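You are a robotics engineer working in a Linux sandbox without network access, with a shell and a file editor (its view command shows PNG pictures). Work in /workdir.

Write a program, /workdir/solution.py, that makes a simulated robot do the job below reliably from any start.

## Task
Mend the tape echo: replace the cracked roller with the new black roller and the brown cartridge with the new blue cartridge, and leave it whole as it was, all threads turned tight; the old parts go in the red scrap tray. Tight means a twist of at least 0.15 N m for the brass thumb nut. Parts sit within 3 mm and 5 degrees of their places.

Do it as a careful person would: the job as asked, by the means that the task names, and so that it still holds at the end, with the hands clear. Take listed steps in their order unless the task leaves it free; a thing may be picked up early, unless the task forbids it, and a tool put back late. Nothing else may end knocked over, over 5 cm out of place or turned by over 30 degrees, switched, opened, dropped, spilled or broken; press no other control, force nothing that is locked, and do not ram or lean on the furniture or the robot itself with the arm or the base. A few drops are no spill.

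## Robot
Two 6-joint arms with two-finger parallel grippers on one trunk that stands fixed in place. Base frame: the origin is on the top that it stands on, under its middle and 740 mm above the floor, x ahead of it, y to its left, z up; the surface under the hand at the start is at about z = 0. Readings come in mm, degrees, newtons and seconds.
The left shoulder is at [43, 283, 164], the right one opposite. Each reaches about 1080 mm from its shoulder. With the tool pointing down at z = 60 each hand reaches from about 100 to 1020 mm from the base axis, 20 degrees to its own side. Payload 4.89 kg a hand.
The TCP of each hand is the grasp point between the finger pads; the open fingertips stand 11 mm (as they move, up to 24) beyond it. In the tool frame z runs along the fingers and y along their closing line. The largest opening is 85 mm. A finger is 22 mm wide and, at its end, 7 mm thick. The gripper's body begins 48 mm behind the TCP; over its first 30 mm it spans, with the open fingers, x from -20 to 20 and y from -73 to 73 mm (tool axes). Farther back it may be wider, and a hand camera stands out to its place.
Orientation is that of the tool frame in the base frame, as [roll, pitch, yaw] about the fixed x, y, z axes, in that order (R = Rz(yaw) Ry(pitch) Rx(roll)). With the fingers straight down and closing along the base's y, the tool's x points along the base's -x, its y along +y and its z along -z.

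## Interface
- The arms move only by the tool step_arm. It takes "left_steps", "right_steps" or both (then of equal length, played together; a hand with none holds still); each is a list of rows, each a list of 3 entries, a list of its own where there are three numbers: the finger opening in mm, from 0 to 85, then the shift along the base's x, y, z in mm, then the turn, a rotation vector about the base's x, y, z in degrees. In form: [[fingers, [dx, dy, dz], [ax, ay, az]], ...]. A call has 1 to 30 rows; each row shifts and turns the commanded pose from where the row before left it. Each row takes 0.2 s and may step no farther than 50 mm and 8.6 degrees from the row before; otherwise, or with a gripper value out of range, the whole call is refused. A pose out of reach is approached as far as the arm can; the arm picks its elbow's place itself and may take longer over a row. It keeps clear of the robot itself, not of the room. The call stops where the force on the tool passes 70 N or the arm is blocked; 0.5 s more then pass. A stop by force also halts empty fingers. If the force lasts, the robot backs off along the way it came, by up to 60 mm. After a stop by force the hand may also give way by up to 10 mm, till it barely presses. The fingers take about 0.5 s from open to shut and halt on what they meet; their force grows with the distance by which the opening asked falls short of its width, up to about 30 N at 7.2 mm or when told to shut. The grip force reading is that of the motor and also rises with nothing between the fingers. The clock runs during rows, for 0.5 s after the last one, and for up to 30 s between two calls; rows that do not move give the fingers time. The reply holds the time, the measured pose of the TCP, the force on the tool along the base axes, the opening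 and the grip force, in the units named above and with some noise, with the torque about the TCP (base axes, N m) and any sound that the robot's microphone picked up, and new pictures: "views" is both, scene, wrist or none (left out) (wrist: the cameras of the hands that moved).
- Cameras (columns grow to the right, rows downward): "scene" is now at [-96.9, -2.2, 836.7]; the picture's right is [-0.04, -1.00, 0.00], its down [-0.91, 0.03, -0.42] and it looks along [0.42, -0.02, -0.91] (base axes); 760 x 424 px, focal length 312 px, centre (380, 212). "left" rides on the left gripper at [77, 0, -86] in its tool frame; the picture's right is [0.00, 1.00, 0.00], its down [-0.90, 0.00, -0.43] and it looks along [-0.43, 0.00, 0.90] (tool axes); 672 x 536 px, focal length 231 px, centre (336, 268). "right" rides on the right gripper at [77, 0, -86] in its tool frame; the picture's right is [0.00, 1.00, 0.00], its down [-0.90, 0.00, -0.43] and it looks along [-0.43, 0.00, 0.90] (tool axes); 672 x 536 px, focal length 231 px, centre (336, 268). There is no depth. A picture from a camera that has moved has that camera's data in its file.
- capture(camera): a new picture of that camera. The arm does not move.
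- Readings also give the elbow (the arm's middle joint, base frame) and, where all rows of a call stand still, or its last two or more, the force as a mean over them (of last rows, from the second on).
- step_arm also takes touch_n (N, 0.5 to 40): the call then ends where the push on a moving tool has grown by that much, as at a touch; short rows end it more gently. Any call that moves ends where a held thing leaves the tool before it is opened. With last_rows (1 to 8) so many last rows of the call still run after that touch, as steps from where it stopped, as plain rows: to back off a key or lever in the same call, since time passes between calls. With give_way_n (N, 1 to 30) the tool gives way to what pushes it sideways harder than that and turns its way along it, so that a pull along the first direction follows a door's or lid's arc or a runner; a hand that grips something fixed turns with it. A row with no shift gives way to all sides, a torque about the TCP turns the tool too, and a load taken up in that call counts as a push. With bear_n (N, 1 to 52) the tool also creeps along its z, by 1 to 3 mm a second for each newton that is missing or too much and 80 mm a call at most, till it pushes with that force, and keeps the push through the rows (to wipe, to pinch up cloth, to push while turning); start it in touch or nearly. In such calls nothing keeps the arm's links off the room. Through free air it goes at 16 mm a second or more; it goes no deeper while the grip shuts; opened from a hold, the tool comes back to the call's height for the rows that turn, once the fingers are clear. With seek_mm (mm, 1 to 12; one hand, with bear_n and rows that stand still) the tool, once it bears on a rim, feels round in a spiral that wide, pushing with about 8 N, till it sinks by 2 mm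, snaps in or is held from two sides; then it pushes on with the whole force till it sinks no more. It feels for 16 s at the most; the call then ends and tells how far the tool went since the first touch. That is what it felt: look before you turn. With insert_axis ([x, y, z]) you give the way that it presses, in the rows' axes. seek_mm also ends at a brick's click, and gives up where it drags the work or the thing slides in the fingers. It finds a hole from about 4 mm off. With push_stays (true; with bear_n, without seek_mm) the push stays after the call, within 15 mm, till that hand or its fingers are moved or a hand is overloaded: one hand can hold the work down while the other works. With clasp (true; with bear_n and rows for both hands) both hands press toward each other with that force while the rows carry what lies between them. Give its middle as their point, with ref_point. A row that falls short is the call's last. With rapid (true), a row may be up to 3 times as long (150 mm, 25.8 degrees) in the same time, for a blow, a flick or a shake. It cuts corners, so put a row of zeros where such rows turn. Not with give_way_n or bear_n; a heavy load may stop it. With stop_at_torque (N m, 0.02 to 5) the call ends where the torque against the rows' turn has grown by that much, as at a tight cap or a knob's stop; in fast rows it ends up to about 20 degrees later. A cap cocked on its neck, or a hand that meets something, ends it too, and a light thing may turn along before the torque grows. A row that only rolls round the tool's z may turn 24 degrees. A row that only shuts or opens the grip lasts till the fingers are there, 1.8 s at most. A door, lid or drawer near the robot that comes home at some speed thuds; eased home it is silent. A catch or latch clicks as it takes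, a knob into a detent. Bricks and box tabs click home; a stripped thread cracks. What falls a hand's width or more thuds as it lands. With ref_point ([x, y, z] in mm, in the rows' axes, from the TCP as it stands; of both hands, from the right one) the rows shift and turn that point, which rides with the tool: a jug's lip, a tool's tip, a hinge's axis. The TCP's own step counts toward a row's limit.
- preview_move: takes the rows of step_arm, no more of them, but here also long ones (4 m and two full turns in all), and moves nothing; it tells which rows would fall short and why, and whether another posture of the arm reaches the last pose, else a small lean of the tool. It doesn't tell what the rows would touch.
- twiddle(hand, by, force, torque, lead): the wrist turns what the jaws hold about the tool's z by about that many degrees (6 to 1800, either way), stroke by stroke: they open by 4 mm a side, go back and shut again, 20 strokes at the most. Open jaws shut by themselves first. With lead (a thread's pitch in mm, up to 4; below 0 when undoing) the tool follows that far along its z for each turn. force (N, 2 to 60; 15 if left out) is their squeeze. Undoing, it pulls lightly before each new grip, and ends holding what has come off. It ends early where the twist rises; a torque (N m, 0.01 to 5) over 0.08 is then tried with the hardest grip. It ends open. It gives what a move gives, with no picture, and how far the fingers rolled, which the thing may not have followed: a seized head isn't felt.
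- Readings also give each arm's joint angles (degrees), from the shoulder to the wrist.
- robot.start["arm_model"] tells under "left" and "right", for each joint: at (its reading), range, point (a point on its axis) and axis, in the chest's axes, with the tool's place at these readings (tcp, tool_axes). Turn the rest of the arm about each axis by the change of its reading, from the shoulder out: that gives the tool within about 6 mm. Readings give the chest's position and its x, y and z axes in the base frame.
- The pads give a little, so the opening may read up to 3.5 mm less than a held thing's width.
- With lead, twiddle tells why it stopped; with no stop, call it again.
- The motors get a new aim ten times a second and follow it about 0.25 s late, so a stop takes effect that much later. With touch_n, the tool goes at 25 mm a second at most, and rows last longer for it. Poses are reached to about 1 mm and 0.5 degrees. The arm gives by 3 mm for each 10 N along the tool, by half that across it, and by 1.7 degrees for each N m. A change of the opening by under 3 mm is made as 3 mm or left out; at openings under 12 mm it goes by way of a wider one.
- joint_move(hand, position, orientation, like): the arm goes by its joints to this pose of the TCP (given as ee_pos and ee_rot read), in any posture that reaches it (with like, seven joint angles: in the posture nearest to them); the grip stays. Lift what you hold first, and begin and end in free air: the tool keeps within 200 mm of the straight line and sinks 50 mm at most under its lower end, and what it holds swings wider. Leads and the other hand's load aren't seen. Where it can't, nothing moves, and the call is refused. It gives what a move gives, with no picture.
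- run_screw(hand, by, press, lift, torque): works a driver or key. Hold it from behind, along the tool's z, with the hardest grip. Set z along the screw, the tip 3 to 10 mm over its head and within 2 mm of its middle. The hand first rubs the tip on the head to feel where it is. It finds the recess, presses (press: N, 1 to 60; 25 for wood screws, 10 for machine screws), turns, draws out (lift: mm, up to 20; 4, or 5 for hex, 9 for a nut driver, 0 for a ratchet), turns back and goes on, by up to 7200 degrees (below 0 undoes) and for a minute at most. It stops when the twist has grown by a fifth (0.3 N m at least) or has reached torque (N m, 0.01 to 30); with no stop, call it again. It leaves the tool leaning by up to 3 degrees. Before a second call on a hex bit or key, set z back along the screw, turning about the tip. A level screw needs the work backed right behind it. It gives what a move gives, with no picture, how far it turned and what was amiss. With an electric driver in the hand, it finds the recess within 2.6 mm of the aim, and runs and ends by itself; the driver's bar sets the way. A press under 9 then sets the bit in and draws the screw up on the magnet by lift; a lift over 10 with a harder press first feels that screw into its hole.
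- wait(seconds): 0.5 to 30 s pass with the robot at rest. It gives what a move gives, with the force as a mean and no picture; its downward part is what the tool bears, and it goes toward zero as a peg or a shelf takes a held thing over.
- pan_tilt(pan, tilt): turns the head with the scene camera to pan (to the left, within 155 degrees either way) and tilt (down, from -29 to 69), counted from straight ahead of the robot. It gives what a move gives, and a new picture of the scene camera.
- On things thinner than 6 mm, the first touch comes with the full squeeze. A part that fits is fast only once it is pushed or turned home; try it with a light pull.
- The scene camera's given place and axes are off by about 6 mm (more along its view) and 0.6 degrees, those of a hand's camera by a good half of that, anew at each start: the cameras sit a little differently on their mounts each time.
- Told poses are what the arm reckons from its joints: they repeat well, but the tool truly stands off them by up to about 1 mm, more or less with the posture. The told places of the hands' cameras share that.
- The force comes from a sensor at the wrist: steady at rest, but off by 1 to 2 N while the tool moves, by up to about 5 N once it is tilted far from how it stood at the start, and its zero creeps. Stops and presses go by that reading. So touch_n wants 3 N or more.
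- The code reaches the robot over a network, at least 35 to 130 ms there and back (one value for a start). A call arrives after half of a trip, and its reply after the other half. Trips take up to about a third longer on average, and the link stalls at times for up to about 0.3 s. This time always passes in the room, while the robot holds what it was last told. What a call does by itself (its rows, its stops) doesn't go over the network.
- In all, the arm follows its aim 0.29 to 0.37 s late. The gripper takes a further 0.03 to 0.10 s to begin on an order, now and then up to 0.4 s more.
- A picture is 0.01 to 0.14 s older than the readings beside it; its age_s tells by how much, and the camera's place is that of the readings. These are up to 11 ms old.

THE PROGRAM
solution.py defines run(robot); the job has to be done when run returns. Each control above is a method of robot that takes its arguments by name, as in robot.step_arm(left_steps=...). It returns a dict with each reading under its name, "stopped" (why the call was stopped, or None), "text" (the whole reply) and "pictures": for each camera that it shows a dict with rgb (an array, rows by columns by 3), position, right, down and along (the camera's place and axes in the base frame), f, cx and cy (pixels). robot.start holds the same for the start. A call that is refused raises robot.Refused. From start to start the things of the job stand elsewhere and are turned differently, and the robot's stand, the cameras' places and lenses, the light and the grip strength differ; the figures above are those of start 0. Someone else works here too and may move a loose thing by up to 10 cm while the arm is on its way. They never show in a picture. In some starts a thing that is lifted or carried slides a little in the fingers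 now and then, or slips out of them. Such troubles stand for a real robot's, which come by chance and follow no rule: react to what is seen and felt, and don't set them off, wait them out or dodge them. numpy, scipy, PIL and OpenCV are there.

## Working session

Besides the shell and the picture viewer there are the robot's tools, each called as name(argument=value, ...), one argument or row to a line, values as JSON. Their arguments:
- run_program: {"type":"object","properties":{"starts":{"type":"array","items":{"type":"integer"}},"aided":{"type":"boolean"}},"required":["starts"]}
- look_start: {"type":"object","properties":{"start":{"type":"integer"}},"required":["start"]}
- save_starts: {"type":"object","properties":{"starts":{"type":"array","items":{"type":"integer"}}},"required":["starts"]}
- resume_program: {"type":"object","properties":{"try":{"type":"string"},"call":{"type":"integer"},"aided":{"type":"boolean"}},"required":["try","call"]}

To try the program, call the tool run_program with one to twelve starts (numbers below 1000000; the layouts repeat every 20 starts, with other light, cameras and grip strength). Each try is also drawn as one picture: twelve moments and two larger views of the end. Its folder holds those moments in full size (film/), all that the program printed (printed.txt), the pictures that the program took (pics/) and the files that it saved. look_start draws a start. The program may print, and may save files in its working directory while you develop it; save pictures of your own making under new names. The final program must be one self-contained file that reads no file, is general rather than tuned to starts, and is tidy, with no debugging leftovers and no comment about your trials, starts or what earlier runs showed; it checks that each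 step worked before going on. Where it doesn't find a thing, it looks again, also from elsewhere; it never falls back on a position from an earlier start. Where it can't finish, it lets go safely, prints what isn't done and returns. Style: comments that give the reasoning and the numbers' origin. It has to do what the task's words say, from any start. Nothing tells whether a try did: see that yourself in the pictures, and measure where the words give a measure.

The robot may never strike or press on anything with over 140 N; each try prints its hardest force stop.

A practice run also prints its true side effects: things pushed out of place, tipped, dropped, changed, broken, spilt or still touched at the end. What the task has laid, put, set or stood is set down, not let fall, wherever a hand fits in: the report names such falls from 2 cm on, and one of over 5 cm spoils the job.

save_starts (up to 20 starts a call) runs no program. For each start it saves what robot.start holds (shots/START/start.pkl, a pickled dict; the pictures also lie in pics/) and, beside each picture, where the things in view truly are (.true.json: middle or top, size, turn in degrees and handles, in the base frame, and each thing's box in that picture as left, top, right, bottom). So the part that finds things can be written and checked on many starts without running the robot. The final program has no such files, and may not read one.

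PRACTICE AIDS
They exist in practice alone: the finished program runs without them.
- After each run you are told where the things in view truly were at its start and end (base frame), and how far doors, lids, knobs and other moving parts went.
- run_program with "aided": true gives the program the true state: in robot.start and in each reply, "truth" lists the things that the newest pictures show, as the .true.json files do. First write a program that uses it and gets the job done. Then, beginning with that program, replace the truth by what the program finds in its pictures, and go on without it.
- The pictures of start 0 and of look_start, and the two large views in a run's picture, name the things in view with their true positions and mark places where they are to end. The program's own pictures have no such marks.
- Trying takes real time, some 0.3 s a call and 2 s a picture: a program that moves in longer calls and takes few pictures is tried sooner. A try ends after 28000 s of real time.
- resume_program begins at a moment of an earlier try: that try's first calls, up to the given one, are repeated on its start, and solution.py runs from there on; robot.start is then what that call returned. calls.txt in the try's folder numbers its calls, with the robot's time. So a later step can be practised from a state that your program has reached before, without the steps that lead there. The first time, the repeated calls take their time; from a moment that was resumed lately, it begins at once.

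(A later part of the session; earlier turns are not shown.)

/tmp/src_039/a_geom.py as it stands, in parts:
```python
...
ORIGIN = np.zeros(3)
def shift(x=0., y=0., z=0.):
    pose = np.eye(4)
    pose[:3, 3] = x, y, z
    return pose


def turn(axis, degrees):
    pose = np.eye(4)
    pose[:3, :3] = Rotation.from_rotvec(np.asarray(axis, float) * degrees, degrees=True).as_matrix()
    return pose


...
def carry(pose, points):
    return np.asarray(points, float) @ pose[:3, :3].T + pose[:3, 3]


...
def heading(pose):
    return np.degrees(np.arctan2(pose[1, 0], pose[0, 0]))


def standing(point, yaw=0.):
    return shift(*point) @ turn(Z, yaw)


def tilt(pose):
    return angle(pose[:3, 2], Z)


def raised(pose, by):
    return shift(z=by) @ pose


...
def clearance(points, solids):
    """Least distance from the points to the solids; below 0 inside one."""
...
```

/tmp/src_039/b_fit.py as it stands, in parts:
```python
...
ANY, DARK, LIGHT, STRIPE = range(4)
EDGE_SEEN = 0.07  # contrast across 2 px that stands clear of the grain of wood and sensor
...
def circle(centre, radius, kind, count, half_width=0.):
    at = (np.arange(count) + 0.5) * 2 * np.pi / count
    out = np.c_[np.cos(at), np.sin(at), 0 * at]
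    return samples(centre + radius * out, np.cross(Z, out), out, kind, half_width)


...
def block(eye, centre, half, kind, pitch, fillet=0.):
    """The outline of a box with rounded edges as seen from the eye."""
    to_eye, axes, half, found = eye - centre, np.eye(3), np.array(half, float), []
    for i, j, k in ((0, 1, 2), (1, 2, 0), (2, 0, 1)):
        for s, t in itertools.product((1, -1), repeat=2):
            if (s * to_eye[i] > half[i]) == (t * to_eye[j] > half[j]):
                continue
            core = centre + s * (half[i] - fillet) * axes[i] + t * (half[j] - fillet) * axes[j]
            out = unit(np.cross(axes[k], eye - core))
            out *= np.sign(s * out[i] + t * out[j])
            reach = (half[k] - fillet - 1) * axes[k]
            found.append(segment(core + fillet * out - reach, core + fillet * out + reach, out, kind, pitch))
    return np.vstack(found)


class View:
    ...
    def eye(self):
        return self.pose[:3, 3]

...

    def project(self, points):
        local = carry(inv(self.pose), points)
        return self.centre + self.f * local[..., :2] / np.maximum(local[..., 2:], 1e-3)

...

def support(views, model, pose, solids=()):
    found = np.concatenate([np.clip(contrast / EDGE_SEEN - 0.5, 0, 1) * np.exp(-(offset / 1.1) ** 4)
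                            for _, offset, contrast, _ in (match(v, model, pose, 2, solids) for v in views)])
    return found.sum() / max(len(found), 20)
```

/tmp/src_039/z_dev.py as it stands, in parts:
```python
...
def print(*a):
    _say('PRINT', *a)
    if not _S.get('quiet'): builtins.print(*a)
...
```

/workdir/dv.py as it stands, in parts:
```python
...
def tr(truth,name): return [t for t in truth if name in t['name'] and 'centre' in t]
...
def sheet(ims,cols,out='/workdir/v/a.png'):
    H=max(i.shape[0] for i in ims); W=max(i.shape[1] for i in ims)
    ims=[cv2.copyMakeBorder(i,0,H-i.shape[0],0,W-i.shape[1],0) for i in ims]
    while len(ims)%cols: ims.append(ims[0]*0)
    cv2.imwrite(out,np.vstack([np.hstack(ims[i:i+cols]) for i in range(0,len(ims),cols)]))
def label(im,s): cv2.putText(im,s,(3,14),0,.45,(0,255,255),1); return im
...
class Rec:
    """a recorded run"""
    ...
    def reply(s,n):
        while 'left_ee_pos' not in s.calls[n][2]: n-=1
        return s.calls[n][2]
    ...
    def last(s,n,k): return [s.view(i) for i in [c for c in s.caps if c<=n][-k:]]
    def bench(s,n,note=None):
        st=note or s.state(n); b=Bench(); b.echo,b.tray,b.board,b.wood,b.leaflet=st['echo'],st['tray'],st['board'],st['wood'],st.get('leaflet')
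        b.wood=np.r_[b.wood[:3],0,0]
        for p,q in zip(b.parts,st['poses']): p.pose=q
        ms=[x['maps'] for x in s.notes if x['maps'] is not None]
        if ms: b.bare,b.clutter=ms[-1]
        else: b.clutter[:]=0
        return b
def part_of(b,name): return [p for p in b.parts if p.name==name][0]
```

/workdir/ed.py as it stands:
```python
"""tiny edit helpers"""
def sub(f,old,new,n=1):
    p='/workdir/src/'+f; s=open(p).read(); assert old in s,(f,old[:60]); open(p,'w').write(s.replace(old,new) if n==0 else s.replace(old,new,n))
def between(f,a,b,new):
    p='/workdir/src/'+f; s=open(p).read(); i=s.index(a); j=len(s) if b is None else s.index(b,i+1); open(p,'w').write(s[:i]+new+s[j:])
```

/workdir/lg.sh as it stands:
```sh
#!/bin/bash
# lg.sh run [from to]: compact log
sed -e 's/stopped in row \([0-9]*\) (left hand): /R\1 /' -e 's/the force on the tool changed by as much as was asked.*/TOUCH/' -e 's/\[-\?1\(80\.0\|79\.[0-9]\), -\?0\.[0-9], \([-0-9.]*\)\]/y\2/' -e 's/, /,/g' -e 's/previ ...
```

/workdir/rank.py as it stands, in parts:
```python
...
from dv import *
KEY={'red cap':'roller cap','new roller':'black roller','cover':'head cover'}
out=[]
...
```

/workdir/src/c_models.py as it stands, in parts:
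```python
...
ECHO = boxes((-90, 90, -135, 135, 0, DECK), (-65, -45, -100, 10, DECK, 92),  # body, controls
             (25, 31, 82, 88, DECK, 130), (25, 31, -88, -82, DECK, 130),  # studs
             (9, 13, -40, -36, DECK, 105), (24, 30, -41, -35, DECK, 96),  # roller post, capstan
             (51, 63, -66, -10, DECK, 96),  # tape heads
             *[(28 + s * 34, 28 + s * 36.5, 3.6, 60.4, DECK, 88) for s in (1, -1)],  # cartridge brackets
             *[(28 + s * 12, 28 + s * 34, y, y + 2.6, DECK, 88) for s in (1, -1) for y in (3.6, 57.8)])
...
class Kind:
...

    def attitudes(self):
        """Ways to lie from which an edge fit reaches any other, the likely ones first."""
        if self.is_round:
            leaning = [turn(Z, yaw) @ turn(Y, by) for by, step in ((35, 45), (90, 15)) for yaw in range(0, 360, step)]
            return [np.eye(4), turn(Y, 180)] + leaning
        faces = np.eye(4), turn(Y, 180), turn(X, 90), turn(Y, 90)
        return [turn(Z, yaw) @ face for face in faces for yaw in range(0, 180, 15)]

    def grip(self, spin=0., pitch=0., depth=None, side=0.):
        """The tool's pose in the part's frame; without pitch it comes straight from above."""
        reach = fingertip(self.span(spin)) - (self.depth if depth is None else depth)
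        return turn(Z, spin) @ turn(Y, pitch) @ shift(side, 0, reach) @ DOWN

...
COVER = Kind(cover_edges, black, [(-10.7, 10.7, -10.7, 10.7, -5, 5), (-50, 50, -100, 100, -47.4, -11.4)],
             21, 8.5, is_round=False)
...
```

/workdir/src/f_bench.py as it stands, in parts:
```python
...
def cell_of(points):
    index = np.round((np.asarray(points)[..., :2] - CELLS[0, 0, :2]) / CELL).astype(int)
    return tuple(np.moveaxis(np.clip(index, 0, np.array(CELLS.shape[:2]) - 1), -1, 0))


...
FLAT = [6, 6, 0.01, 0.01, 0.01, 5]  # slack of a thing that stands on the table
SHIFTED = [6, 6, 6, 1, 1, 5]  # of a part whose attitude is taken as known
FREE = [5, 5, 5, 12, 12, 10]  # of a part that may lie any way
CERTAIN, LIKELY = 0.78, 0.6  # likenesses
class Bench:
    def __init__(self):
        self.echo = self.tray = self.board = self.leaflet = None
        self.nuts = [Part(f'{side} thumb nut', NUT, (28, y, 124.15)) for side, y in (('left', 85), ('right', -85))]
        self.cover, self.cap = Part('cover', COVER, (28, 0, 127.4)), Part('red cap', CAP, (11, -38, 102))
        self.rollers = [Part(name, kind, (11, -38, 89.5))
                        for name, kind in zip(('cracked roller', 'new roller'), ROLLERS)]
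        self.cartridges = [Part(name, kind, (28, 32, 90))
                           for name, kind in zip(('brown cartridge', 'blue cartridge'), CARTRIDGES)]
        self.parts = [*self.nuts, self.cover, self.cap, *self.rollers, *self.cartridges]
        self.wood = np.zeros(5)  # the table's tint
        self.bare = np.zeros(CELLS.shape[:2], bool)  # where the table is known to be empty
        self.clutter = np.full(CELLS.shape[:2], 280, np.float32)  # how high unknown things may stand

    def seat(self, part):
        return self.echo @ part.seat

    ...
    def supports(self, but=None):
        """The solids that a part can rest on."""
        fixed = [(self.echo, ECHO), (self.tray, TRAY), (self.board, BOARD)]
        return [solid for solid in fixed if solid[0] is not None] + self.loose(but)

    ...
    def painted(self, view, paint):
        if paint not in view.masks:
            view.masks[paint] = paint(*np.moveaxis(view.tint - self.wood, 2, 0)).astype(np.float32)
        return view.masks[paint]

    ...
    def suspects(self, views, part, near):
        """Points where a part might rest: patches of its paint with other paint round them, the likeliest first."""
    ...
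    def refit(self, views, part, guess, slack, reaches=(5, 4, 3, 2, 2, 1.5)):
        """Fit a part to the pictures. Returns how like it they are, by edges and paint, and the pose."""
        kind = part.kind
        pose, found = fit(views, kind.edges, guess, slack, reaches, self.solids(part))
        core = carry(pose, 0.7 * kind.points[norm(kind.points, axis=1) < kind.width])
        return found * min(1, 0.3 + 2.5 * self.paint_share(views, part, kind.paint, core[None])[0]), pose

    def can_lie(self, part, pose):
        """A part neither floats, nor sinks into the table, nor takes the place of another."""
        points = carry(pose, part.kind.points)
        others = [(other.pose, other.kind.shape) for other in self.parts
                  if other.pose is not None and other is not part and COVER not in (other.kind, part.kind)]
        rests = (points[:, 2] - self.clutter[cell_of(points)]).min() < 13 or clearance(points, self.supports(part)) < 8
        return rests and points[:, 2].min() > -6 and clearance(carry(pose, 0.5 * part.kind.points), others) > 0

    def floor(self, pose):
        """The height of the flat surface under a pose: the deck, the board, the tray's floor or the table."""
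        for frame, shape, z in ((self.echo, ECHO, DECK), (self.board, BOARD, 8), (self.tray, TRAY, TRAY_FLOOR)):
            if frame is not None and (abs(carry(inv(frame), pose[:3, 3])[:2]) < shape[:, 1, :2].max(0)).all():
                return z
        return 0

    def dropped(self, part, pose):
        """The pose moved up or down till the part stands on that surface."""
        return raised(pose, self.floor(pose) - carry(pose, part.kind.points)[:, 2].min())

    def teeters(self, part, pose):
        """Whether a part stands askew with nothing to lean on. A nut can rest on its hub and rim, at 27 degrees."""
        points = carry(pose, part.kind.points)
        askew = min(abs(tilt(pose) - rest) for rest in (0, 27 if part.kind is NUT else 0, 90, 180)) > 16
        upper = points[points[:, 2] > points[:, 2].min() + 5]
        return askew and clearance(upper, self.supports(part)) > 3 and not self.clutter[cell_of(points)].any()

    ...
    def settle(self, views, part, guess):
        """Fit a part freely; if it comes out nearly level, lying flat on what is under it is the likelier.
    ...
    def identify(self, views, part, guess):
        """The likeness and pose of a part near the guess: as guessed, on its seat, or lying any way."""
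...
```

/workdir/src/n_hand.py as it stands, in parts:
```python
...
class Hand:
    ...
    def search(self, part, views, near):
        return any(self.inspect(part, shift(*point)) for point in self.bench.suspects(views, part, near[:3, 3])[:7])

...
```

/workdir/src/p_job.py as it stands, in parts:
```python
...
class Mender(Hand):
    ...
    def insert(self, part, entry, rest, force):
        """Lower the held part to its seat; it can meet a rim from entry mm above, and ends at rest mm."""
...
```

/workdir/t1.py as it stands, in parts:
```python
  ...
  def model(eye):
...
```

View /workdir/v/a.png

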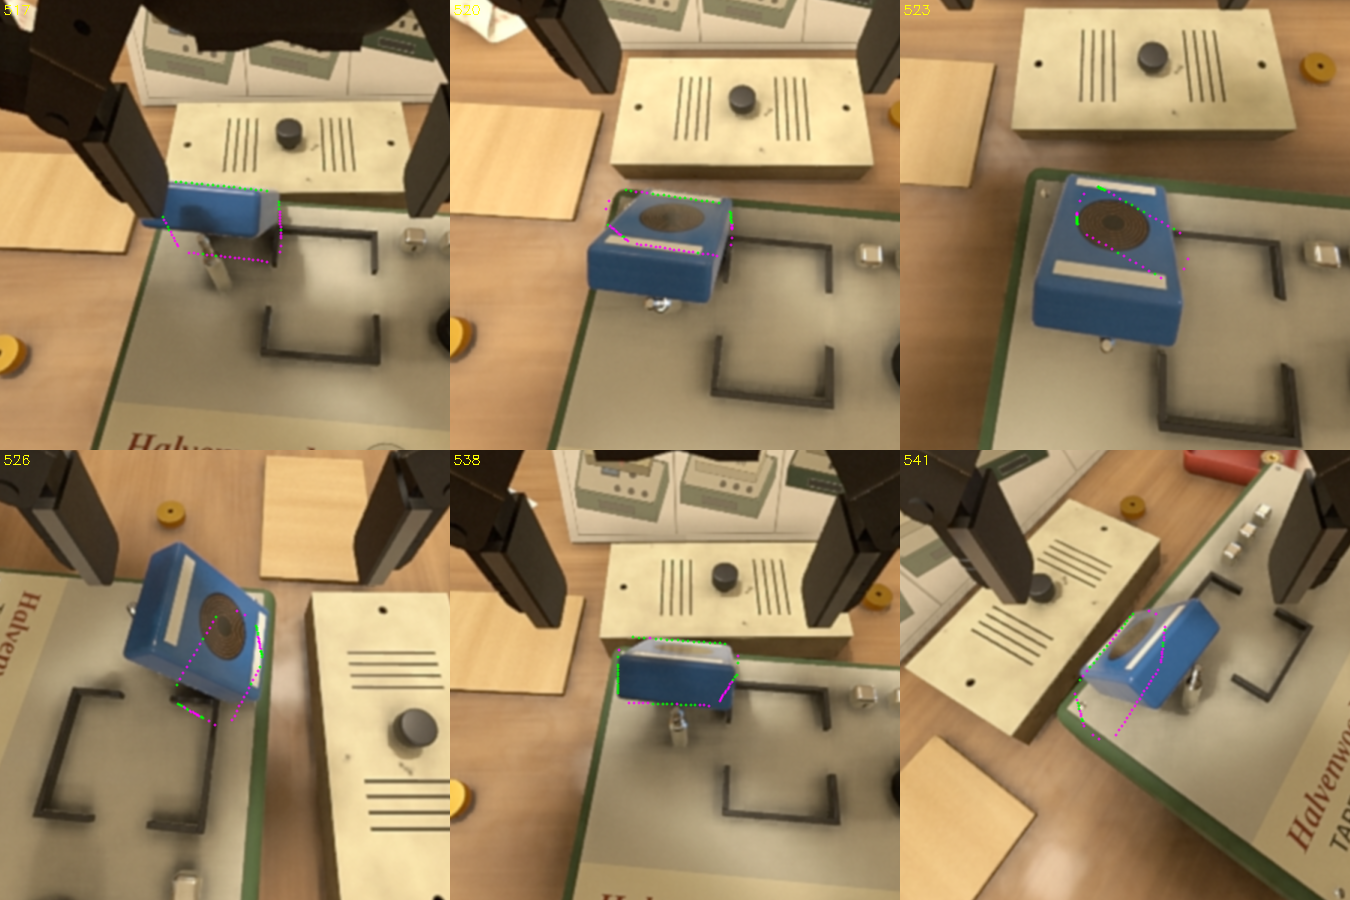

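```bash
cd /workdir; n=$(awk '/has moved/{print c; exit} {n=($1=="*")?$2:$1; if(n+0>0)c=n+0}' runs/041_start172/log.txt); echo $n; ./lg.sh 041_start172 $((n-60)) $((n+260)) | grep "\* \|PRINT\|TOUCH" | grep -v "echo echo" | cut -c1-140 | head -70
```

```text
617
 * 557 inspect brown cartridge 0.31 [346.9 390.2 32.3] tilt 88.5 yaw 163.8
 * 563 inspect brown cartridge 0.45 [267.3 149.9 56.1] tilt 91.6 yaw 107.5
 * 569 inspect brown cartridge 0.23 [453.2 321.4 47. ] tilt 90.5 yaw 113.1
 * 593 inspect brown cartridge 0.49 [351.5 429.8 31.1] tilt 91.9 yaw 14.3
 * 599 inspect brown cartridge 0.64 [ 214.8 -140.7 39.3] tilt 180.0 yaw -86.1 | err [ 2.8 10.3 4.3] t0 y-86.0
 * 605 inspect brown cartridge 0.72 [ 204.3 -151.7 34.3] tilt 180.0 yaw -176.1 | err [-7.7 -0.7 -0.7] t0 y-86.0
 * 611 inspect brown cartridge 0.69 [ 203.6 -152.1 35.8] tilt 180.0 yaw -176.0 | err [-8.4 -1.1 0.8] t0 y-86.0
 * 617 confirm brown cartridge 0.31 [ 203.4 -151.9 35.8] tilt 180.0 yaw -176.4 | err [-8.6 -0.9 0.8] t0 y-86.0
PRINT Trying again: the brown cartridge has moved.
 * 625 inspect cracked roller 0.75 [ 224.2 -188.5 10.3] yaw -0.0 | err [ 0.2 -0.5 -0.7] t0 y-73.0
 * 631 inspect cracked roller 0.76 [ 224. -188.4 10.3] yaw 0.0 | err [ 0. -0.4 -0.7] t0 y-73.0
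 * 640 inspect brown cartridge 0.67 [ 203.6 -152. 35.9] tilt 180.0 yaw -175.6 | err [-8.4 -1. 0.9] t0 y-86.0
 * 646 inspect brown cartridge 0.71 [ 204.2 -151.7 34.9] tilt 180.0 yaw -175.9 | err [-7.8 -0.7 -0.1] t0 y-86.0
 * 654 confirm brown cartridge 0.36 [ 203.5 -151.4 34.9] tilt 180.0 yaw -176.6 | err [-8.5 -0.4 -0.1] t0 y-86.0
PRINT Trying again: the brown cartridge has moved.
 * 662 inspect cracked roller 0.73 [ 224.1 -188.4 10.3] yaw 0.0 | err [ 0.1 -0.4 -0.7] t0 y-73.0
 * 668 inspect cracked roller 0.71 [ 224. -182.2 17. ] tilt 88.1 yaw 94.4 | err [-0. 5.8 6. ] t0 y-73.0
 * 674 inspect cracked roller 0.84 [ 224.2 -188.6 10.3] yaw 94.4 | err [ 0.2 -0.6 -0.7] t0 y-73.0
 * 683 inspect brown cartridge 0.69 [ 203.6 -152. 35.8] tilt 180.0 yaw -175.9 | err [-8.4 -1. 0.8] t0 y-86.0
 * 689 inspect brown cartridge 0.71 [ 204.5 -151.7 34.8] tilt 180.0 yaw -175.9 | err [-7.5 -0.7 -0.2] t0 y-86.0
 * 697 confirm brown cartridge 0.33 [ 203.6 -151.4 34.8] tilt 180.0 yaw -176.5 | err [-8.4 -0.4 -0.2] t0 y-86.0
PRINT Trying again: the brown cartridge has moved.
 * 705 inspect cracked roller 0.76 [ 224.1 -188.6 10.2] yaw 134.5 | err [ 0.1 -0.6 -0.8] t0 y-73.0
 * 711 inspect cracked roller 0.72 [ 224.1 -188.2 10.4] yaw 134.5 | err [ 0.1 -0.2 -0.6] t0 y-73.0
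 * 720 inspect brown cartridge 0.65 [ 203.6 -152.1 35.8] tilt 180.0 yaw -175.8 | err [-8.4 -1.1 0.8] t0 y-86.0
 * 726 inspect brown cartridge 0.68 [ 204.4 -151.8 35. ] tilt 180.0 yaw -176.2 | err [-7.6 -0.8 -0. ] t0 y-86.0
 * 734 confirm brown cartridge 0.33 [ 203.5 -151.5 35. ] tilt 180.0 yaw -176.7 | err [-8.5 -0.5 -0. ] t0 y-86.0
PRINT Trying again: the brown cartridge has moved.
 * 742 inspect cracked roller 0.76 [ 224.1 -188.3 10.1] yaw 0.0 | err [ 0.1 -0.3 -0.9] t0 y-73.0
 * 748 inspect cracked roller 0.75 [ 224.1 -188.1 10.4] yaw 0.0 | err [ 0.1 -0.1 -0.6] t0 y-73.0
 * 757 inspect brown cartridge 0.65 [ 203.7 -152.1 35.6] tilt 180.0 yaw -176.0 | err [-8.3 -1.1 0.6] t0 y-86.0
 * 763 inspect brown cartridge 0.69 [ 204.3 -151.7 34.9] tilt 180.0 yaw -175.8 | err [-7.7 -0.7 -0.1] t0 y-86.0
 * 771 confirm brown cartridge 0.33 [ 203.6 -151.3 34.9] tilt 180.0 yaw -176.8 | err [-8.4 -0.3 -0.1] t0 y-86.0
PRINT Trying again: the brown cartridge has moved.
 * 779 inspect cracked roller 0.76 [ 224.2 -188.2 10.3] yaw -0.0 | err [ 0.2 -0.2 -0.7] t0 y-73.0
 * 785 inspect cracked roller 0.74 [ 224.1 -188.5 10.4] yaw -0.0 | err [ 0.1 -0.5 -0.6] t0 y-73.0
 * 794 inspect brown cartridge 0.68 [ 203.5 -152.1 36. ] tilt 180.0 yaw -176.1 | err [-8.5 -1.1 1. ] t0 y-86.0
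 * 800 inspect brown cartridge 0.71 [ 204.5 -151.7 34.5] tilt 180.0 yaw -175.9 | err [-7.5 -0.7 -0.5] t0 y-86.0
 * 808 confirm brown cartridge 0.33 [ 203.5 -151.4 34.5] tilt 180.0 yaw -176.4 | err [-8.5 -0.4 -0.5] t0 y-86.0
PRINT Trying again: the brown cartridge has moved.
 * 816 inspect cracked roller 0.76 [ 224. -188.4 10.1] yaw 179.3 | err [-0. -0.4 -0.9] t0 y-73.0
 * 822 inspect cracked roller 0.73 [ 224.1 -188.4 10.3] yaw -0.0 | err [ 0.1 -0.4 -0.7] t0 y-73.0
 * 831 inspect brown cartridge 0.65 [ 203.7 -152. 35.6] tilt 180.0 yaw -176.0 | err [-8.3 -1. 0.6] t0 y-86.0
 * 837 inspect brown cartridge 0.88 [ 212.9 -151.3 34.6] yaw 3.9 | err [ 0.9 -0.3 -0.4] t0 y-86.0
 * 845 confirm brown cartridge 0.75 [ 212.8 -151.4 34.6] yaw 3.6 | err [ 0.8 -0.4 -0.4] t0 y-86.0
 * 848 confirm brown cartridge 0.47 [ 212.9 -151.3 34.6] yaw 3.6 | err [ 0.9 -0.3 -0.4] t0 y-86.0
 * 850 hold brown cartridge 0.82 [ 213.5 -151.2 34.7] tilt 0.3 yaw 3.5 | err [ 0.5 -0.2 -0.3] t0 y-86.0 [ 0.45 0.18 0.18 -0.31 -0.15 -0.07]
858 t1593 step 6 touch_n=4 [457.2,596.2,24.7] y179.9 F [0.6,-0.1,0.5] w 66.0 R6 TOUCH
 * 866 inspect brown cartridge 0.84 [456.9 596. 10. ] yaw 89.9 | err [ 0.9 -0. 0. ] t0 y0.0
 * 871 confirm brown cartridge 0.69 [457.4 595.5 10. ] yaw 89.5 | err [ 1.4 -0.5 -0. ] t0 y0.0
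 * 874 confirm brown cartridge 0.63 [457.4 595.2 10. ] tilt 0.1 yaw 89.5 | err [ 1.4 -0.8 -0. ] t0 y0.0
 * 876 hold brown cartridge 0.81 [458.2 595.2 9.8] tilt 0.2 yaw 89.5 | err [ 1.2 -0.8 -0.2] t0 y0.0 [-0.04 -0.7 -0.18 0.14 0.04 -0.01]
```

```bash
cd /workdir; cp -r src /tmp/src_041; cat > /tmp/e.py <<'E'
import sys; sys.path.insert(0,'/workdir')
from ed import *
between('c_models.py','    def attitudes(','    def grip(','''    def attitudes(self, propped):
        """Ways to lie from which an edge fit reaches any other: on a face or side, or propped up on something."""
        if self.is_round:
            level = [] if propped else [np.eye(4), turn(Y, 180)]
            tilts = (25, 55, 140) if propped else (90,)
            return level + [turn(Z, yaw) @ turn(Y, by) for by in tilts for yaw in range(0, 360, 30 if propped else 15)]
        if propped:
            faces = [turn(axis, by) for axis in (X, Y) for by in (25, 55, 140)]
            return [turn(Z, yaw) @ face for face in faces for yaw in range(0, 360, 20)]
        faces = np.eye(4), turn(Y, 180), turn(X, 90), turn(Y, 90)
        return [turn(Z, yaw) @ face for face in faces for yaw in range(0, 180, 15)]

''')
between('f_bench.py','    def identify(',None,'''    def identify(self, views, part, guess):
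        """The likeness and pose of a part near the guess: as guessed, on its seat, or lying any way."""
        kind = part.kind
        steps = [np.array([x, y, 0]) * kind.width / 4.5 for x in (0, -1, 1) for y in (0, -1, 1)]

        def rank(result):
            """A box's underside is a bare outline, which fits more easily than a face with marks on it."""
            likeness, pose = result
            return likeness - 0.15 * (tilt(pose) > 70 and not kind.is_round) - 0.2 * self.teeters(part, pose)

        def likeliest(poses, slack, count):
            """Shifting a pose without tilting it finds the part from farther off than a free fit does."""
            fits = [self.refit(views, part, pose, slack, (kind.width / 4, kind.width / 6, 3, 2)) for pose in poses]
            return [pose for _, pose in sorted(fits, key=rank, reverse=True)[:count]]

        def any_way(point, propped, count):
            return likeliest([shift(*point) @ attitude for attitude in kind.attitudes(propped)], SHIFTED, count)

        def starts():
            yield guess
            if norm((self.seat(part) - guess)[:2, 3]) < 20:
                yield from (raised(self.seat(part), up) for up in (0, 5))
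            points = self.suspects(views, part, guess[:3, 3])[:3] + [guess[:3, 3]]
            for point in points:
                flat = [standing(point + step, heading(guess)) for step in steps]
                yield from likeliest([self.dropped(part, pose) for pose in flat], FLAT, 1)
                yield from any_way(point, False, 6)
            middle = best[1][:3, 3]  # by now often a better middle than the paint gives
            for step in steps[::4]:
                yield from any_way(middle + step, False, 4)
            for point in (points[0], middle):
                yield from any_way(point, True, 6)

        best = 0, guess
        for start in starts():
            found = [self.settle(views, part, start)]
            if tilt(found[0][1]) > 60 and found[0][0] > 0.3:
                found.append(self.settle(views, part, found[0][1] @ turn(X, 180)))
            best = max(best, *found, key=rank)
            if rank(best) > CERTAIN:
                break
        return best
''')
between('f_bench.py','    def can_lie(','    def floor(','''    def can_lie(self, part, pose):
        """A part neither floats, nor sinks into the table or the echo, nor takes the place of another."""
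        points = carry(pose, part.kind.points)
        others = [(other.pose, other.kind.shape) for other in self.parts
                  if other.pose is not None and other is not part and COVER not in (other.kind, part.kind)]
        rests = (points[:, 2] - self.clutter[cell_of(points)]).min() < 13 or clearance(points, self.supports(part)) < 8
        sunk = min(points[:, 2].min(), clearance(points, [(self.echo, ECHO[:1])])) < -6
        return rests and not sunk and clearance(carry(pose, 0.5 * part.kind.points), others) > 0

''')
E
python3 /tmp/e.py; awk 'length>120{print FILENAME": "FNR}' src/[a-y]*.py
cat > id2.py <<'E'
"""id2.py runs...: identify again after drops, with the guess that the program had"""
from dv import *
import time
KEY={'red cap':'roller cap','new roller':'black roller','cover':'head cover'}; OFF={'nut':-1.6,'head cover':-20.4,'roller cap':.5}
pat=sys.argv[1]
for run in sys.argv[2:]:
    R=Rec(run); seen=set()
    for x in R.notes:
        if x['tag']!='inspect' or not any(q in x['name'] for q in pat.split(',')): continue
        n=x['n']; b=R.bench(n,x); p=part_of(b,x['name']); key='nut' if 'nut' in p.name else KEY.get(p.name,p.name)
        caps=[c for c in R.caps if c<=n][-2:]
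        ts=[t for c in caps for t in tr(R.calls[c][2].get('truth') or [],key)]
        if not ts: continue
        mid=np.mean([R.reply(c)['left_ee_pos'] for c in caps],0); t=min(ts,key=lambda t:norm((t['centre']-mid)[:2]))
        if norm((t['centre']-mid)[:2])>90: continue
        old=norm(carry(x['pose'],OFF.get(key,0)*Z)-t['centre'])
        odd=t['tilt']>4 and not (key.endswith('roller') and t['tilt']>176) or old>3
        tag=(p.name,tuple(t['centre']),x['score']>.6)
        if not odd or sum(s==tag for s in seen)>0 and old<3: continue
        seen.add(tag); V=R.last(n,2)
        guess=shift(*(np.array(t['centre'])+(9,-7,0))); t0=time.time(); l,P=b.identify(V,p,guess); dt=time.time()-t0
        print(run[1:3],run[9:],n,p.name[:12],'old %.2f t%.0f e%.0f | new %.2f t%.0f e%.1f | true t%s z%s'%(x['score'],tilt(x['pose']),old,l,tilt(P),norm(carry(P,OFF.get(key,0)*Z)-t['centre']),t['tilt'],t['centre'][2]),'%.0fs'%dt,flush=True)
E
(timeout 560 python3 id2.py cartridge,cover 041_start167 $(ls runs | grep '^03[89]') > /tmp/a.txt 2>&1 & timeout 560 python3 id2.py cartridge,cover $(ls -r runs | grep '^04[01]' | grep -v 041_start167) > /tmp/b.txt 2>&1; wait); cat /tmp/a.txt /tmp/b.txt
```

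```text
41 167 520 blue cartrid old 0.75 t94 e41 | new 0.69 t54 e1.6 | true t52 z111.0 22s
41 167 526 blue cartrid old 0.43 t93 e40 | new 0.51 t141 e13.9 | true t52 z111.0 19s
41 167 541 blue cartrid old 0.70 t92 e34 | new 0.24 t0 e26.3 | true t52 z111.0 17s
41 167 547 blue cartrid old 0.70 t88 e18 | new 0.52 t64 e10.6 | true t52 z111.0 19s
41 167 553 blue cartrid old 0.69 t102 e37 | new 0.56 t54 e2.8 | true t52 z111.0 20s
41 167 577 blue cartrid old 0.66 t95 e37 | new 0.39 t43 e5.5 | true t52 z111.0 20s
41 167 583 blue cartrid old 0.52 t96 e30 | new 0.92 t52 e0.9 | true t52 z111.0 22s
41 167 589 blue cartrid old 0.52 t91 e44 | new 0.52 t180 e23.0 | true t52 z111.0 20s
38 153 37 blue cartrid old 0.86 t12 e1 | new 0.85 t12 e0.9 | true t11 z17.0 1s
Traceback (most recent call last):
  File "/workdir/id2.py", line 21, in <module>
    guess=shift(*(np.array(t['centre'])+(9,-7,0))); t0=time.time(); l,P=b.identify(V,p,guess); dt=time.time()-t0
                                                                        ~~~~~~~~~~^^^^^^^^^^^
  File "/workdir/src/f_bench.py", line 370, in identify
    for start in starts():
                 ~~~~~~^^
  File "/workdir/src/f_bench.py", line 362, in starts
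    yield from any_way(point, False, 6)
               ~~~~~~~^^^^^^^^^^^^^^^^^
  File "/workdir/src/f_bench.py", line 352, in any_way
    return likeliest([shift(*point) @ attitude for attitude in kind.attitudes(propped)], SHIFTED, count)
  File "/workdir/src/f_bench.py", line 348, in likeliest
    fits = [self.refit(views, part, pose, slack, (kind.width / 4, kind.width / 6, 3, 2)) for pose in poses]
            ~~~~~~~~~~^^^^^^^^^^^^^^^^^^^^^^^^^^^^^^^^^^^^^^^^^^^^^^^^^^^^^^^^^^^^^^^^^^
  File "/workdir/src/f_bench.py", line 263, in refit
    pose, found = fit(views, kind.edges, guess, slack, reaches, self.solids(part))
                  ~~~^^^^^^^^^^^^^^^^^^^^^^^^^^^^^^^^^^^^^^^^^^^^^^^^^^^^^^^^^^^^^
  File "/workdir/src/b_fit.py", line 176, in fit
    rows, offset, contrast, gain = match(view, model, pose, reach, solids)
                                   ~~~~~^^^^^^^^^^^^^^^^^^^^^^^^^^^^^^^^^^
  File "/workdir/src/b_fit.py", line 149, in match
    rows = model(carry(inv(pose), view.eye))
  File "/workdir/src/c_models.py", line 111, in cover_edges
    outline = block(eye, -29.4 * Z, (50, 100, 18), ANY, 8)
  File "/workdir/src/b_fit.py", line 70, in block
    return np.vstack(found)
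           ~~~~~~~~~^^^^^^^
ValueError: need at least one array to concatenate
41 172 37 blue cartrid old 0.94 t9 e1 | new 0.94 t9 e0.9 | true t9 z16.0 1s
41 172 517 brown cartri old 0.40 t95 e39 | new 0.65 t93 e13.8 | true t0 z35.0 24s
41 172 545 brown cartri old 0.61 t84 e26 | new 0.73 t180 e8.3 | true t0 z35.0 25s
41 172 599 brown cartri old 0.64 t180 e11 | new 0.61 t180 e22.8 | true t0 z35.0 23s
41 172 605 brown cartri old 0.72 t180 e8 | new 0.87 t0 e1.1 | true t0 z35.0 10s
41 172 611 brown cartri old 0.69 t180 e8 | new 0.80 t0 e1.1 | true t0 z35.0 2s
41 172 640 brown cartri old 0.67 t180 e9 | new 0.81 t0 e0.9 | true t0 z35.0 5s
41 172 646 brown cartri old 0.71 t180 e8 | new 0.54 t180 e176.5 | true t0 z35.0 21s
41 172 683 brown cartri old 0.69 t180 e9 | new 0.67 t143 e8.9 | true t0 z35.0 28s
41 172 689 brown cartri old 0.71 t180 e8 | new 0.60 t145 e9.0 | true t0 z35.0 22s
41 172 720 brown cartri old 0.65 t180 e9 | new 0.63 t144 e9.0 | true t0 z35.0 22s
41 172 726 brown cartri old 0.68 t180 e8 | new 0.59 t180 e169.8 | true t0 z35.0 21s
41 172 757 brown cartri old 0.65 t180 e8 | new 0.39 t0 e23.2 | true t0 z35.0 21s
41 172 763 brown cartri old 0.69 t180 e8 | new 0.51 t0 e3.7 | true t0 z35.0 21s
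41 172 794 brown cartri old 0.68 t180 e9 | new 0.62 t180 e11.0 | true t0 z35.0 22s
41 172 800 brown cartri old 0.71 t180 e8 | new 0.57 t180 e169.1 | true t0 z35.0 18s
41 172 831 brown cartri old 0.65 t180 e8 | new 0.62 t180 e11.1 | true t0 z35.0 17s
41 172 904 blue cartrid old 0.95 t9 e1 | new 0.95 t9 e0.7 | true t9 z16.0 0s
41 172 1033 cover old 0.98 t5 e1 | new 0.98 t5 e0.7 | true t5 z36.0 1s
41 170 395 brown cartri old 0.54 t92 e18 | new 0.92 t10 e1.9 | true t11 z97.0 1s
41 170 416 brown cartri old 0.95 t10 e1 | new 0.95 t10 e1.4 | true t11 z97.0 2s
41 162 37 blue cartrid old 0.86 t12 e1 | new 0.86 t12 e0.7 | true t12 z18.0 2s
41 162 195 cover old 0.97 t5 e1 | new 0.97 t5 e0.9 | true t5 z31.0 1s
41 162 546 brown cartri old 0.87 t21 e1 | new 0.87 t21 e1.0 | true t19 z26.0 2s
41 161 252 cover old 0.42 t0 e7 | new 0.93 t17 e0.6 | true t17 z40.0 18s
41 161 267 cover old 0.52 t0 e6 | new 0.97 t17 e0.7 | true t17 z40.0 18s
41 161 309 cover old 0.98 t17 e1 | new 0.98 t17 e0.5 | true t17 z40.0 15s
40 162 37 blue cartrid old 0.86 t12 e1 | new 0.86 t12 e0.8 | true t12 z18.0 1s
40 162 195 cover old 0.98 t5 e1 | new 0.98 t5 e1.0 | true t5 z31.0 1s
```

```bash
cd /workdir; cat > /tmp/e.py <<'E'
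import sys; sys.path.insert(0,'/workdir')
from ed import *
sub('b_fit.py','''    to_eye, axes, half, found = eye - centre, np.eye(3), np.array(half, float), []
''','''    to_eye, axes, half, found = eye - centre, np.eye(3), np.array(half, float), [np.empty((0, 11))]
''')
E
python3 /tmp/e.py; cat > /tmp/q.py <<'E'
import sys; sys.path.insert(0,'/workdir')
from dv import *
ims=[]
for run,name,ns in (('041_start167','blue cartridge',(520,526,541,547,553,589)),('041_start172','brown cartridge',(517,545,599,646,683,757))):
    R=Rec(run)
    for n in ns:
        x=[x for x in R.notes if x['n']==n and x['tag']=='inspect'][0]; b=R.bench(n,x); p=part_of(b,name); V=R.last(n,2)
        t=[t for v in V for t in tr(v.truth,name)][0]; c=np.array(t['centre'],float)
        print(n,[(s-c).round() for s in b.suspects(V,p,c)[:3]])
        for v in V:
            im=np.clip(v.rgb,0,255).astype('u1')[...,::-1].copy(); m=b.painted(v,p.kind.paint)>0
            e=cv2.morphologyEx(m.astype('u1'),cv2.MORPH_GRADIENT,np.ones((2,2)))>0; im[e]=(0,255,0); q=v.project(c)
            ims.append(label(cv2.getRectSubPix(im,(220,220),(float(q[0]),float(q[1])))[::-1,::-1].copy(),str(v.n)))
sheet(ims,6)
E
python3 /tmp/q.py
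```

```text
520 [array([-10.,   1.,   8.]), array([  8.,   6., -16.])]
526 [array([ -3., -10.,  17.])]
541 [array([  6.,   3., -31.])]
547 [array([  1., -14., -31.]), array([ -7.,   6., -10.])]
553 [array([ 12.,  -1., -31.]), array([-5.,  2., -4.])]
589 [array([ -5.,   7., -10.]), array([ -6., -10., -14.])]
517 [array([-14.,  39., -18.]), array([ 19.,   5., -24.]), array([-41.,  68.,  69.])]
545 [array([-19.,  19.,  58.]), array([-18.,   5.,  15.]), array([ 64., 307.,  33.])]
599 [array([  1.,  39., -24.]), array([-9., -0., 15.]), array([ 65.,  -6., -27.])]
646 [array([177., -39., -27.]), array([-33.,  -6., -15.]), array([12., -4.,  2.])]
683 [array([17., -4., -9.]), array([136., -30., -12.]), array([-44.,  14.,  54.])]
757 [array([118., -37.,   9.]), array([ 4., -3., 15.]), array([-33.,  -8., -18.])]
```

View /workdir/v/a.png

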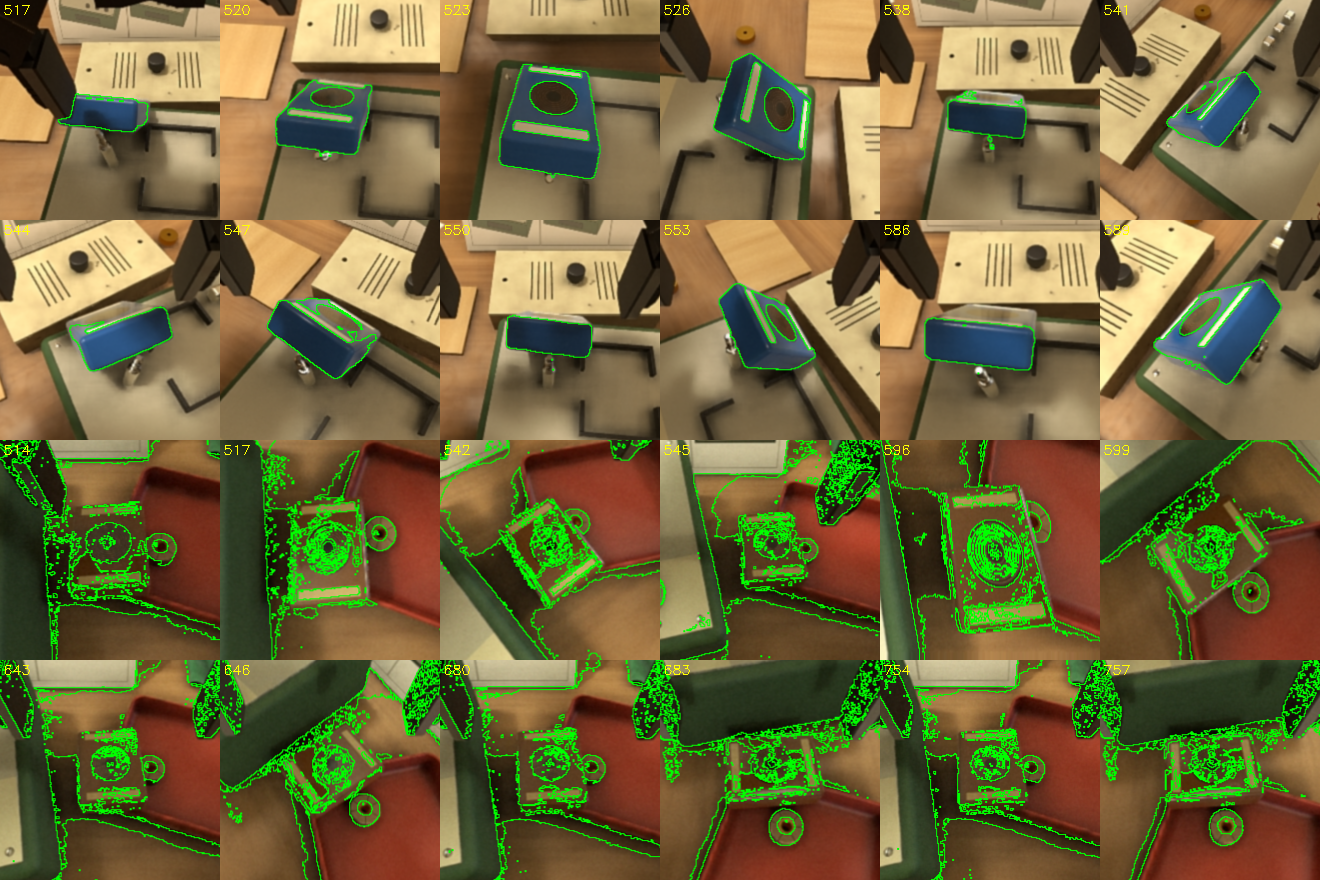

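```bash
cd /workdir; cat > /tmp/e.py <<'E'
import sys; sys.path.insert(0,'/workdir')
from ed import *
sub('b_fit.py','''    def project(self, points):''','''    def edges_near(self, reach):
        """For 12 bearings of a normal, how strong an edge lies within reach (px), against the local average."""
        level = cv2.blur(self.rgb.mean(2), (9, 9)) + 25
        slopes = [cv2.Sobel(self.rgb, cv2.CV_32F, *order) / 4 for order in ((1, 0), (0, 1))]
        maps, kernel = [], np.ones((2 * int(reach) + 1,) * 2)
        for cos, sin, _ in circle(ORIGIN, 1, ANY, 24)[:12, :3]:
            across, along = (norm(a * slopes[0] + b * slopes[1], axis=2) for a, b in ((cos, sin), (-sin, cos)))
            strength = np.clip((across - 1.5 * along) / level / (2.5 * EDGE_SEEN), 0, 1).astype(np.float32)
            strength = cv2.blur(cv2.dilate(strength, kernel), kernel.shape)
            maps.append(strength - 0.7 * cv2.blur(strength, (61, 61)))
        return np.array(maps)

    def project(self, points):''')
sub('b_fit.py','''def support(views''','''def sweep(views, model, middle, attitudes, pitch):
    """For each attitude, the pose on a grid round the middle where most of the model's edges meet some edge.

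    Coarser than a fit, but it reaches five grid steps each way. Returns (score, pose) pairs.
    """
    grid = np.array(list(itertools.product(pitch * np.arange(-5, 6), repeat=3)))
    maps, found = [view.edges_near(0.6 * pitch * view.f / norm(view.eye - middle)) for view in views], []
    for pose in (shift(*middle) @ attitude for attitude in attitudes):
        scores = []
        for view, edges in zip(views, maps):
            rows = model(carry(inv(pose), view.eye))[::2]
            points = carry(pose, rows[:, :3])
            run, fall = (view.project(carry(pose, rows[:, :3] + rows[:, 3:6])) - view.project(points)).T
            bearing = (np.degrees(np.arctan2(run, -fall)) // 15).astype(int) % 12
            x, y = np.clip(view.project(points + grid[:, None]), 0, np.array(edges.shape[:0:-1]) - 1).astype(int).T
            scores.append(edges[bearing[:, None], y, x])
        total = np.vstack(scores).sum(0) / np.sqrt(sum(map(len, scores)) + 1)
        found.append((total.max(), shift(*grid[total.argmax()]) @ pose))
    return found


def support(views''')
sub('f_bench.py','''            middle = best[1][:3, 3]  # by now often a better middle than the paint gives
            for step in steps[::4]:
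                yield from any_way(middle + step, False, 4)
            for point in (points[0], middle):
                yield from any_way(point, True, 6)
''','''            pitch = min(6, kind.shape[:, 1].max() / 6)
            for point in (guess[:3, 3], points[0], best[1][:3, 3]):
                swept = sweep(views, kind.edges, point, kind.attitudes(False) + kind.attitudes(True), pitch)
                yield from likeliest([pose for _, pose in sorted(swept, key=lambda pair: -pair[0])[:16]], FREE, 4)
''')
E
python3 /tmp/e.py; awk 'length>120{print FILENAME": "FNR}' src/[a-y]*.py
(timeout 560 python3 id2.py cartridge,cover 041_start167 $(ls runs | grep '^03[89]') > /tmp/a.txt 2>&1 & timeout 560 python3 id2.py cartridge,cover $(ls -r runs | grep '^04[01]' | grep -v 041_start167) > /tmp/b.txt 2>&1; wait); cat /tmp/a.txt /tmp/b.txt | grep -v " [012]s$"
```

```text
41 167 520 blue cartrid old 0.75 t94 e41 | new 0.92 t52 e2.3 | true t52 z111.0 9s
41 167 526 blue cartrid old 0.43 t93 e40 | new 0.94 t52 e1.4 | true t52 z111.0 6s
41 167 541 blue cartrid old 0.70 t92 e34 | new 0.83 t51 e1.2 | true t52 z111.0 8s
41 167 547 blue cartrid old 0.70 t88 e18 | new 0.77 t51 e1.2 | true t52 z111.0 16s
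41 167 553 blue cartrid old 0.69 t102 e37 | new 0.86 t52 e1.5 | true t52 z111.0 9s
41 167 577 blue cartrid old 0.66 t95 e37 | new 0.85 t51 e1.1 | true t52 z111.0 9s
41 167 583 blue cartrid old 0.52 t96 e30 | new 0.92 t52 e0.9 | true t52 z111.0 7s
41 167 589 blue cartrid old 0.52 t91 e44 | new 0.80 t51 e1.1 | true t52 z111.0 9s
38 156 190 cover old 0.31 t180 e219 | new 0.10 t27 e206.6 | true t143 z37.0 23s
38 156 253 cover old 0.60 t178 e294 | new 0.27 t13 e332.2 | true t143 z37.0 21s
38 156 259 cover old 0.40 t90 e144 | new 0.12 t0 e149.3 | true t143 z37.0 23s
38 156 271 cover old 0.30 t0 e255 | new 0.13 t0 e264.7 | true t143 z37.0 22s
38 157 427 brown cartri old 0.80 t180 e4 | new 0.75 t0 e0.7 | true t0 z90.0 19s
38 157 663 brown cartri old 0.81 t180 e4 | new 0.72 t0 e0.5 | true t0 z90.0 21s
38 157 968 brown cartri old 0.81 t180 e4 | new 0.75 t0 e0.7 | true t0 z90.0 22s
38 157 1793 brown cartri old 0.84 t176 e4 | new 0.76 t0 e1.0 | true t0 z90.0 19s
38 159 496 brown cartri old 0.87 t21 e2 | new 0.87 t21 e2.1 | true t21 z22.0 11s
39 161 246 cover old 0.44 t0 e6 | new 0.95 t17 e0.6 | true t17 z40.0 13s
39 161 261 cover old 0.49 t0 e6 | new 0.97 t17 e0.9 | true t17 z40.0 12s
39 161 273 cover old 0.97 t17 e1 | new 0.97 t17 e0.7 | true t17 z40.0 13s
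39 165 198 cover old 0.68 t11 e1 | new 0.93 t16 e0.8 | true t16 z120.0 11s
41 172 517 brown cartri old 0.40 t95 e39 | new 0.86 t0 e1.3 | true t0 z35.0 11s
41 172 545 brown cartri old 0.61 t84 e26 | new 0.87 t0 e1.3 | true t0 z35.0 11s
41 172 599 brown cartri old 0.64 t180 e11 | new 0.86 t0 e1.0 | true t0 z35.0 10s
41 172 605 brown cartri old 0.72 t180 e8 | new 0.88 t0 e1.1 | true t0 z35.0 11s
41 172 640 brown cartri old 0.67 t180 e9 | new 0.81 t0 e0.9 | true t0 z35.0 3s
41 172 646 brown cartri old 0.71 t180 e8 | new 0.85 t0 e0.8 | true t0 z35.0 11s
41 172 683 brown cartri old 0.69 t180 e9 | new 0.83 t0 e1.0 | true t0 z35.0 11s
41 172 689 brown cartri old 0.71 t180 e8 | new 0.88 t0 e0.9 | true t0 z35.0 10s
41 172 720 brown cartri old 0.65 t180 e9 | new 0.85 t0 e1.0 | true t0 z35.0 12s
41 172 726 brown cartri old 0.68 t180 e8 | new 0.84 t0 e0.8 | true t0 z35.0 12s
41 172 757 brown cartri old 0.65 t180 e8 | new 0.77 t0 e1.2 | true t0 z35.0 18s
41 172 763 brown cartri old 0.69 t180 e8 | new 0.87 t0 e0.8 | true t0 z35.0 12s
41 172 794 brown cartri old 0.68 t180 e9 | new 0.79 t0 e0.9 | true t0 z35.0 10s
41 172 800 brown cartri old 0.71 t180 e8 | new 0.87 t0 e1.1 | true t0 z35.0 11s
41 172 831 brown cartri old 0.65 t180 e8 | new 0.80 t0 e1.3 | true t0 z35.0 11s
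41 170 416 brown cartri old 0.95 t10 e1 | new 0.95 t10 e1.4 | true t11 z97.0 3s
41 161 252 cover old 0.42 t0 e7 | new 0.95 t17 e0.6 | true t17 z40.0 15s
41 161 267 cover old 0.52 t0 e6 | new 0.97 t17 e0.7 | true t17 z40.0 17s
41 161 309 cover old 0.98 t17 e1 | new 0.98 t17 e0.5 | true t17 z40.0 16s
```

```bash
cd /workdir; cat > /tmp/e.py <<'E'
import sys; sys.path.insert(0,'/workdir')
from ed import *
between('c_models.py','    def attitudes(','    def grip(','''    def attitudes(self):
        """Ways to lie, level or propped up, from which an edge fit reaches any other."""
        axes, tilts = ((Y,), (30, 60, 90, 145)) if self.is_round else ((X, Y), (25, 55, 90, 145))
        faces = [turn(axis, by) for axis in axes for by in tilts]
        turned = [turn(Z, yaw) @ face for face in faces for yaw in range(0, 360, 15)]
        spins = (0,) if self.is_round else range(0, 180, 10)
        return [turn(Z, spin) @ turn(Y, flip) for spin in spins for flip in (0, 180)] + turned

''')
between('f_bench.py','        def likeliest(poses, slack, count):','        best = 0, guess','''        def likeliest(poses, slack, count):
            fits = [self.refit(views, part, pose, slack, (kind.width / 4, kind.width / 6, 3, 2)) for pose in poses]
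            return [pose for _, pose in sorted(fits, key=rank, reverse=True)[:count]]

        def any_way(point):
            swept = sweep(views, kind.edges, point, kind.attitudes(), min(6, kind.shape[:, 1].max() / 6))
            return likeliest(swept[:24], FREE, 5)

        def starts():
            yield guess
            if norm((self.seat(part) - guess)[:2, 3]) < 20:
                yield from (raised(self.seat(part), up) for up in (0, 5))
            for point in self.suspects(views, part, guess[:3, 3])[:3] + [guess[:3, 3]]:
                flat = [standing(point + step, heading(guess)) for step in steps]
                yield from likeliest([self.dropped(part, pose) for pose in flat], FLAT, 1)
                yield from any_way(point)
            yield from any_way(best[1][:3, 3])  # by now often a better middle than the paint gives

''')
sub('f_bench.py','''SHIFTED = [6, 6, 6, 1, 1, 5]  # of a part whose attitude is taken as known
''','')
sub('b_fit.py','''Returns (score, pose) pairs.''','''The best poses come first.''')
sub('b_fit.py','''        found.append((total.max(), shift(*grid[total.argmax()]) @ pose))
    return found
''','''        found.append((total.max(), shift(*grid[total.argmax()]) @ pose))
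    return [pose for _, pose in sorted(found, key=lambda pair: -pair[0])]
''')
E
python3 /tmp/e.py; grep -n SHIFTED src/*.py; awk 'length>120{print FILENAME": "FNR}' src/[a-y]*.py
sed -i 's/guess=shift(\*(np.array(t\[.centre.\])+(9,-7,0)))/guess=shift(*(np.array(t["centre"])+((9,-7,0) if not p.kind.is_round else (4,-3,4))))/' id2.py
(python3 id2.py cartridge,cover,nut,cap,roller 041_start167 $(ls runs | grep '^03[89]\|^040_start16[6-9]') > /tmp/a.txt 2>&1 & python3 id2.py cartridge,cover,nut,cap,roller $(ls -r runs | grep '^041\|^040_start1[56][0-5]' | grep -v 041_start167) > /tmp/b.txt 2>&1; wait)
cat > /tmp/f2.py <<'E'
import sys,re
n=0;T=0
for l in sys.stdin:
    m=re.search(r'new ([\d.]+) t(\d+) e([\d.]+) \| true t(\d+) z\S+ (\d+)s',l)
    if not m: print(l.rstrip()); continue
    s,t,e,tt=float(m[1]),int(m[2]),float(m[3]),int(m[4]); d=abs(t-tt); T+=int(m[5])
    if 'rol' in l: d=min(d,abs(180-t-tt))
    if d>12 or e>3 or s<.68: print(l.rstrip())
    else: n+=1
print(n,'fine',T,'s')
E
cat /tmp/a.txt /tmp/b.txt | python3 /tmp/f2.py
```

```text
Still running in the background as job /tmp/bash_jobs.1000/112758a05efb (pid 3911).
```

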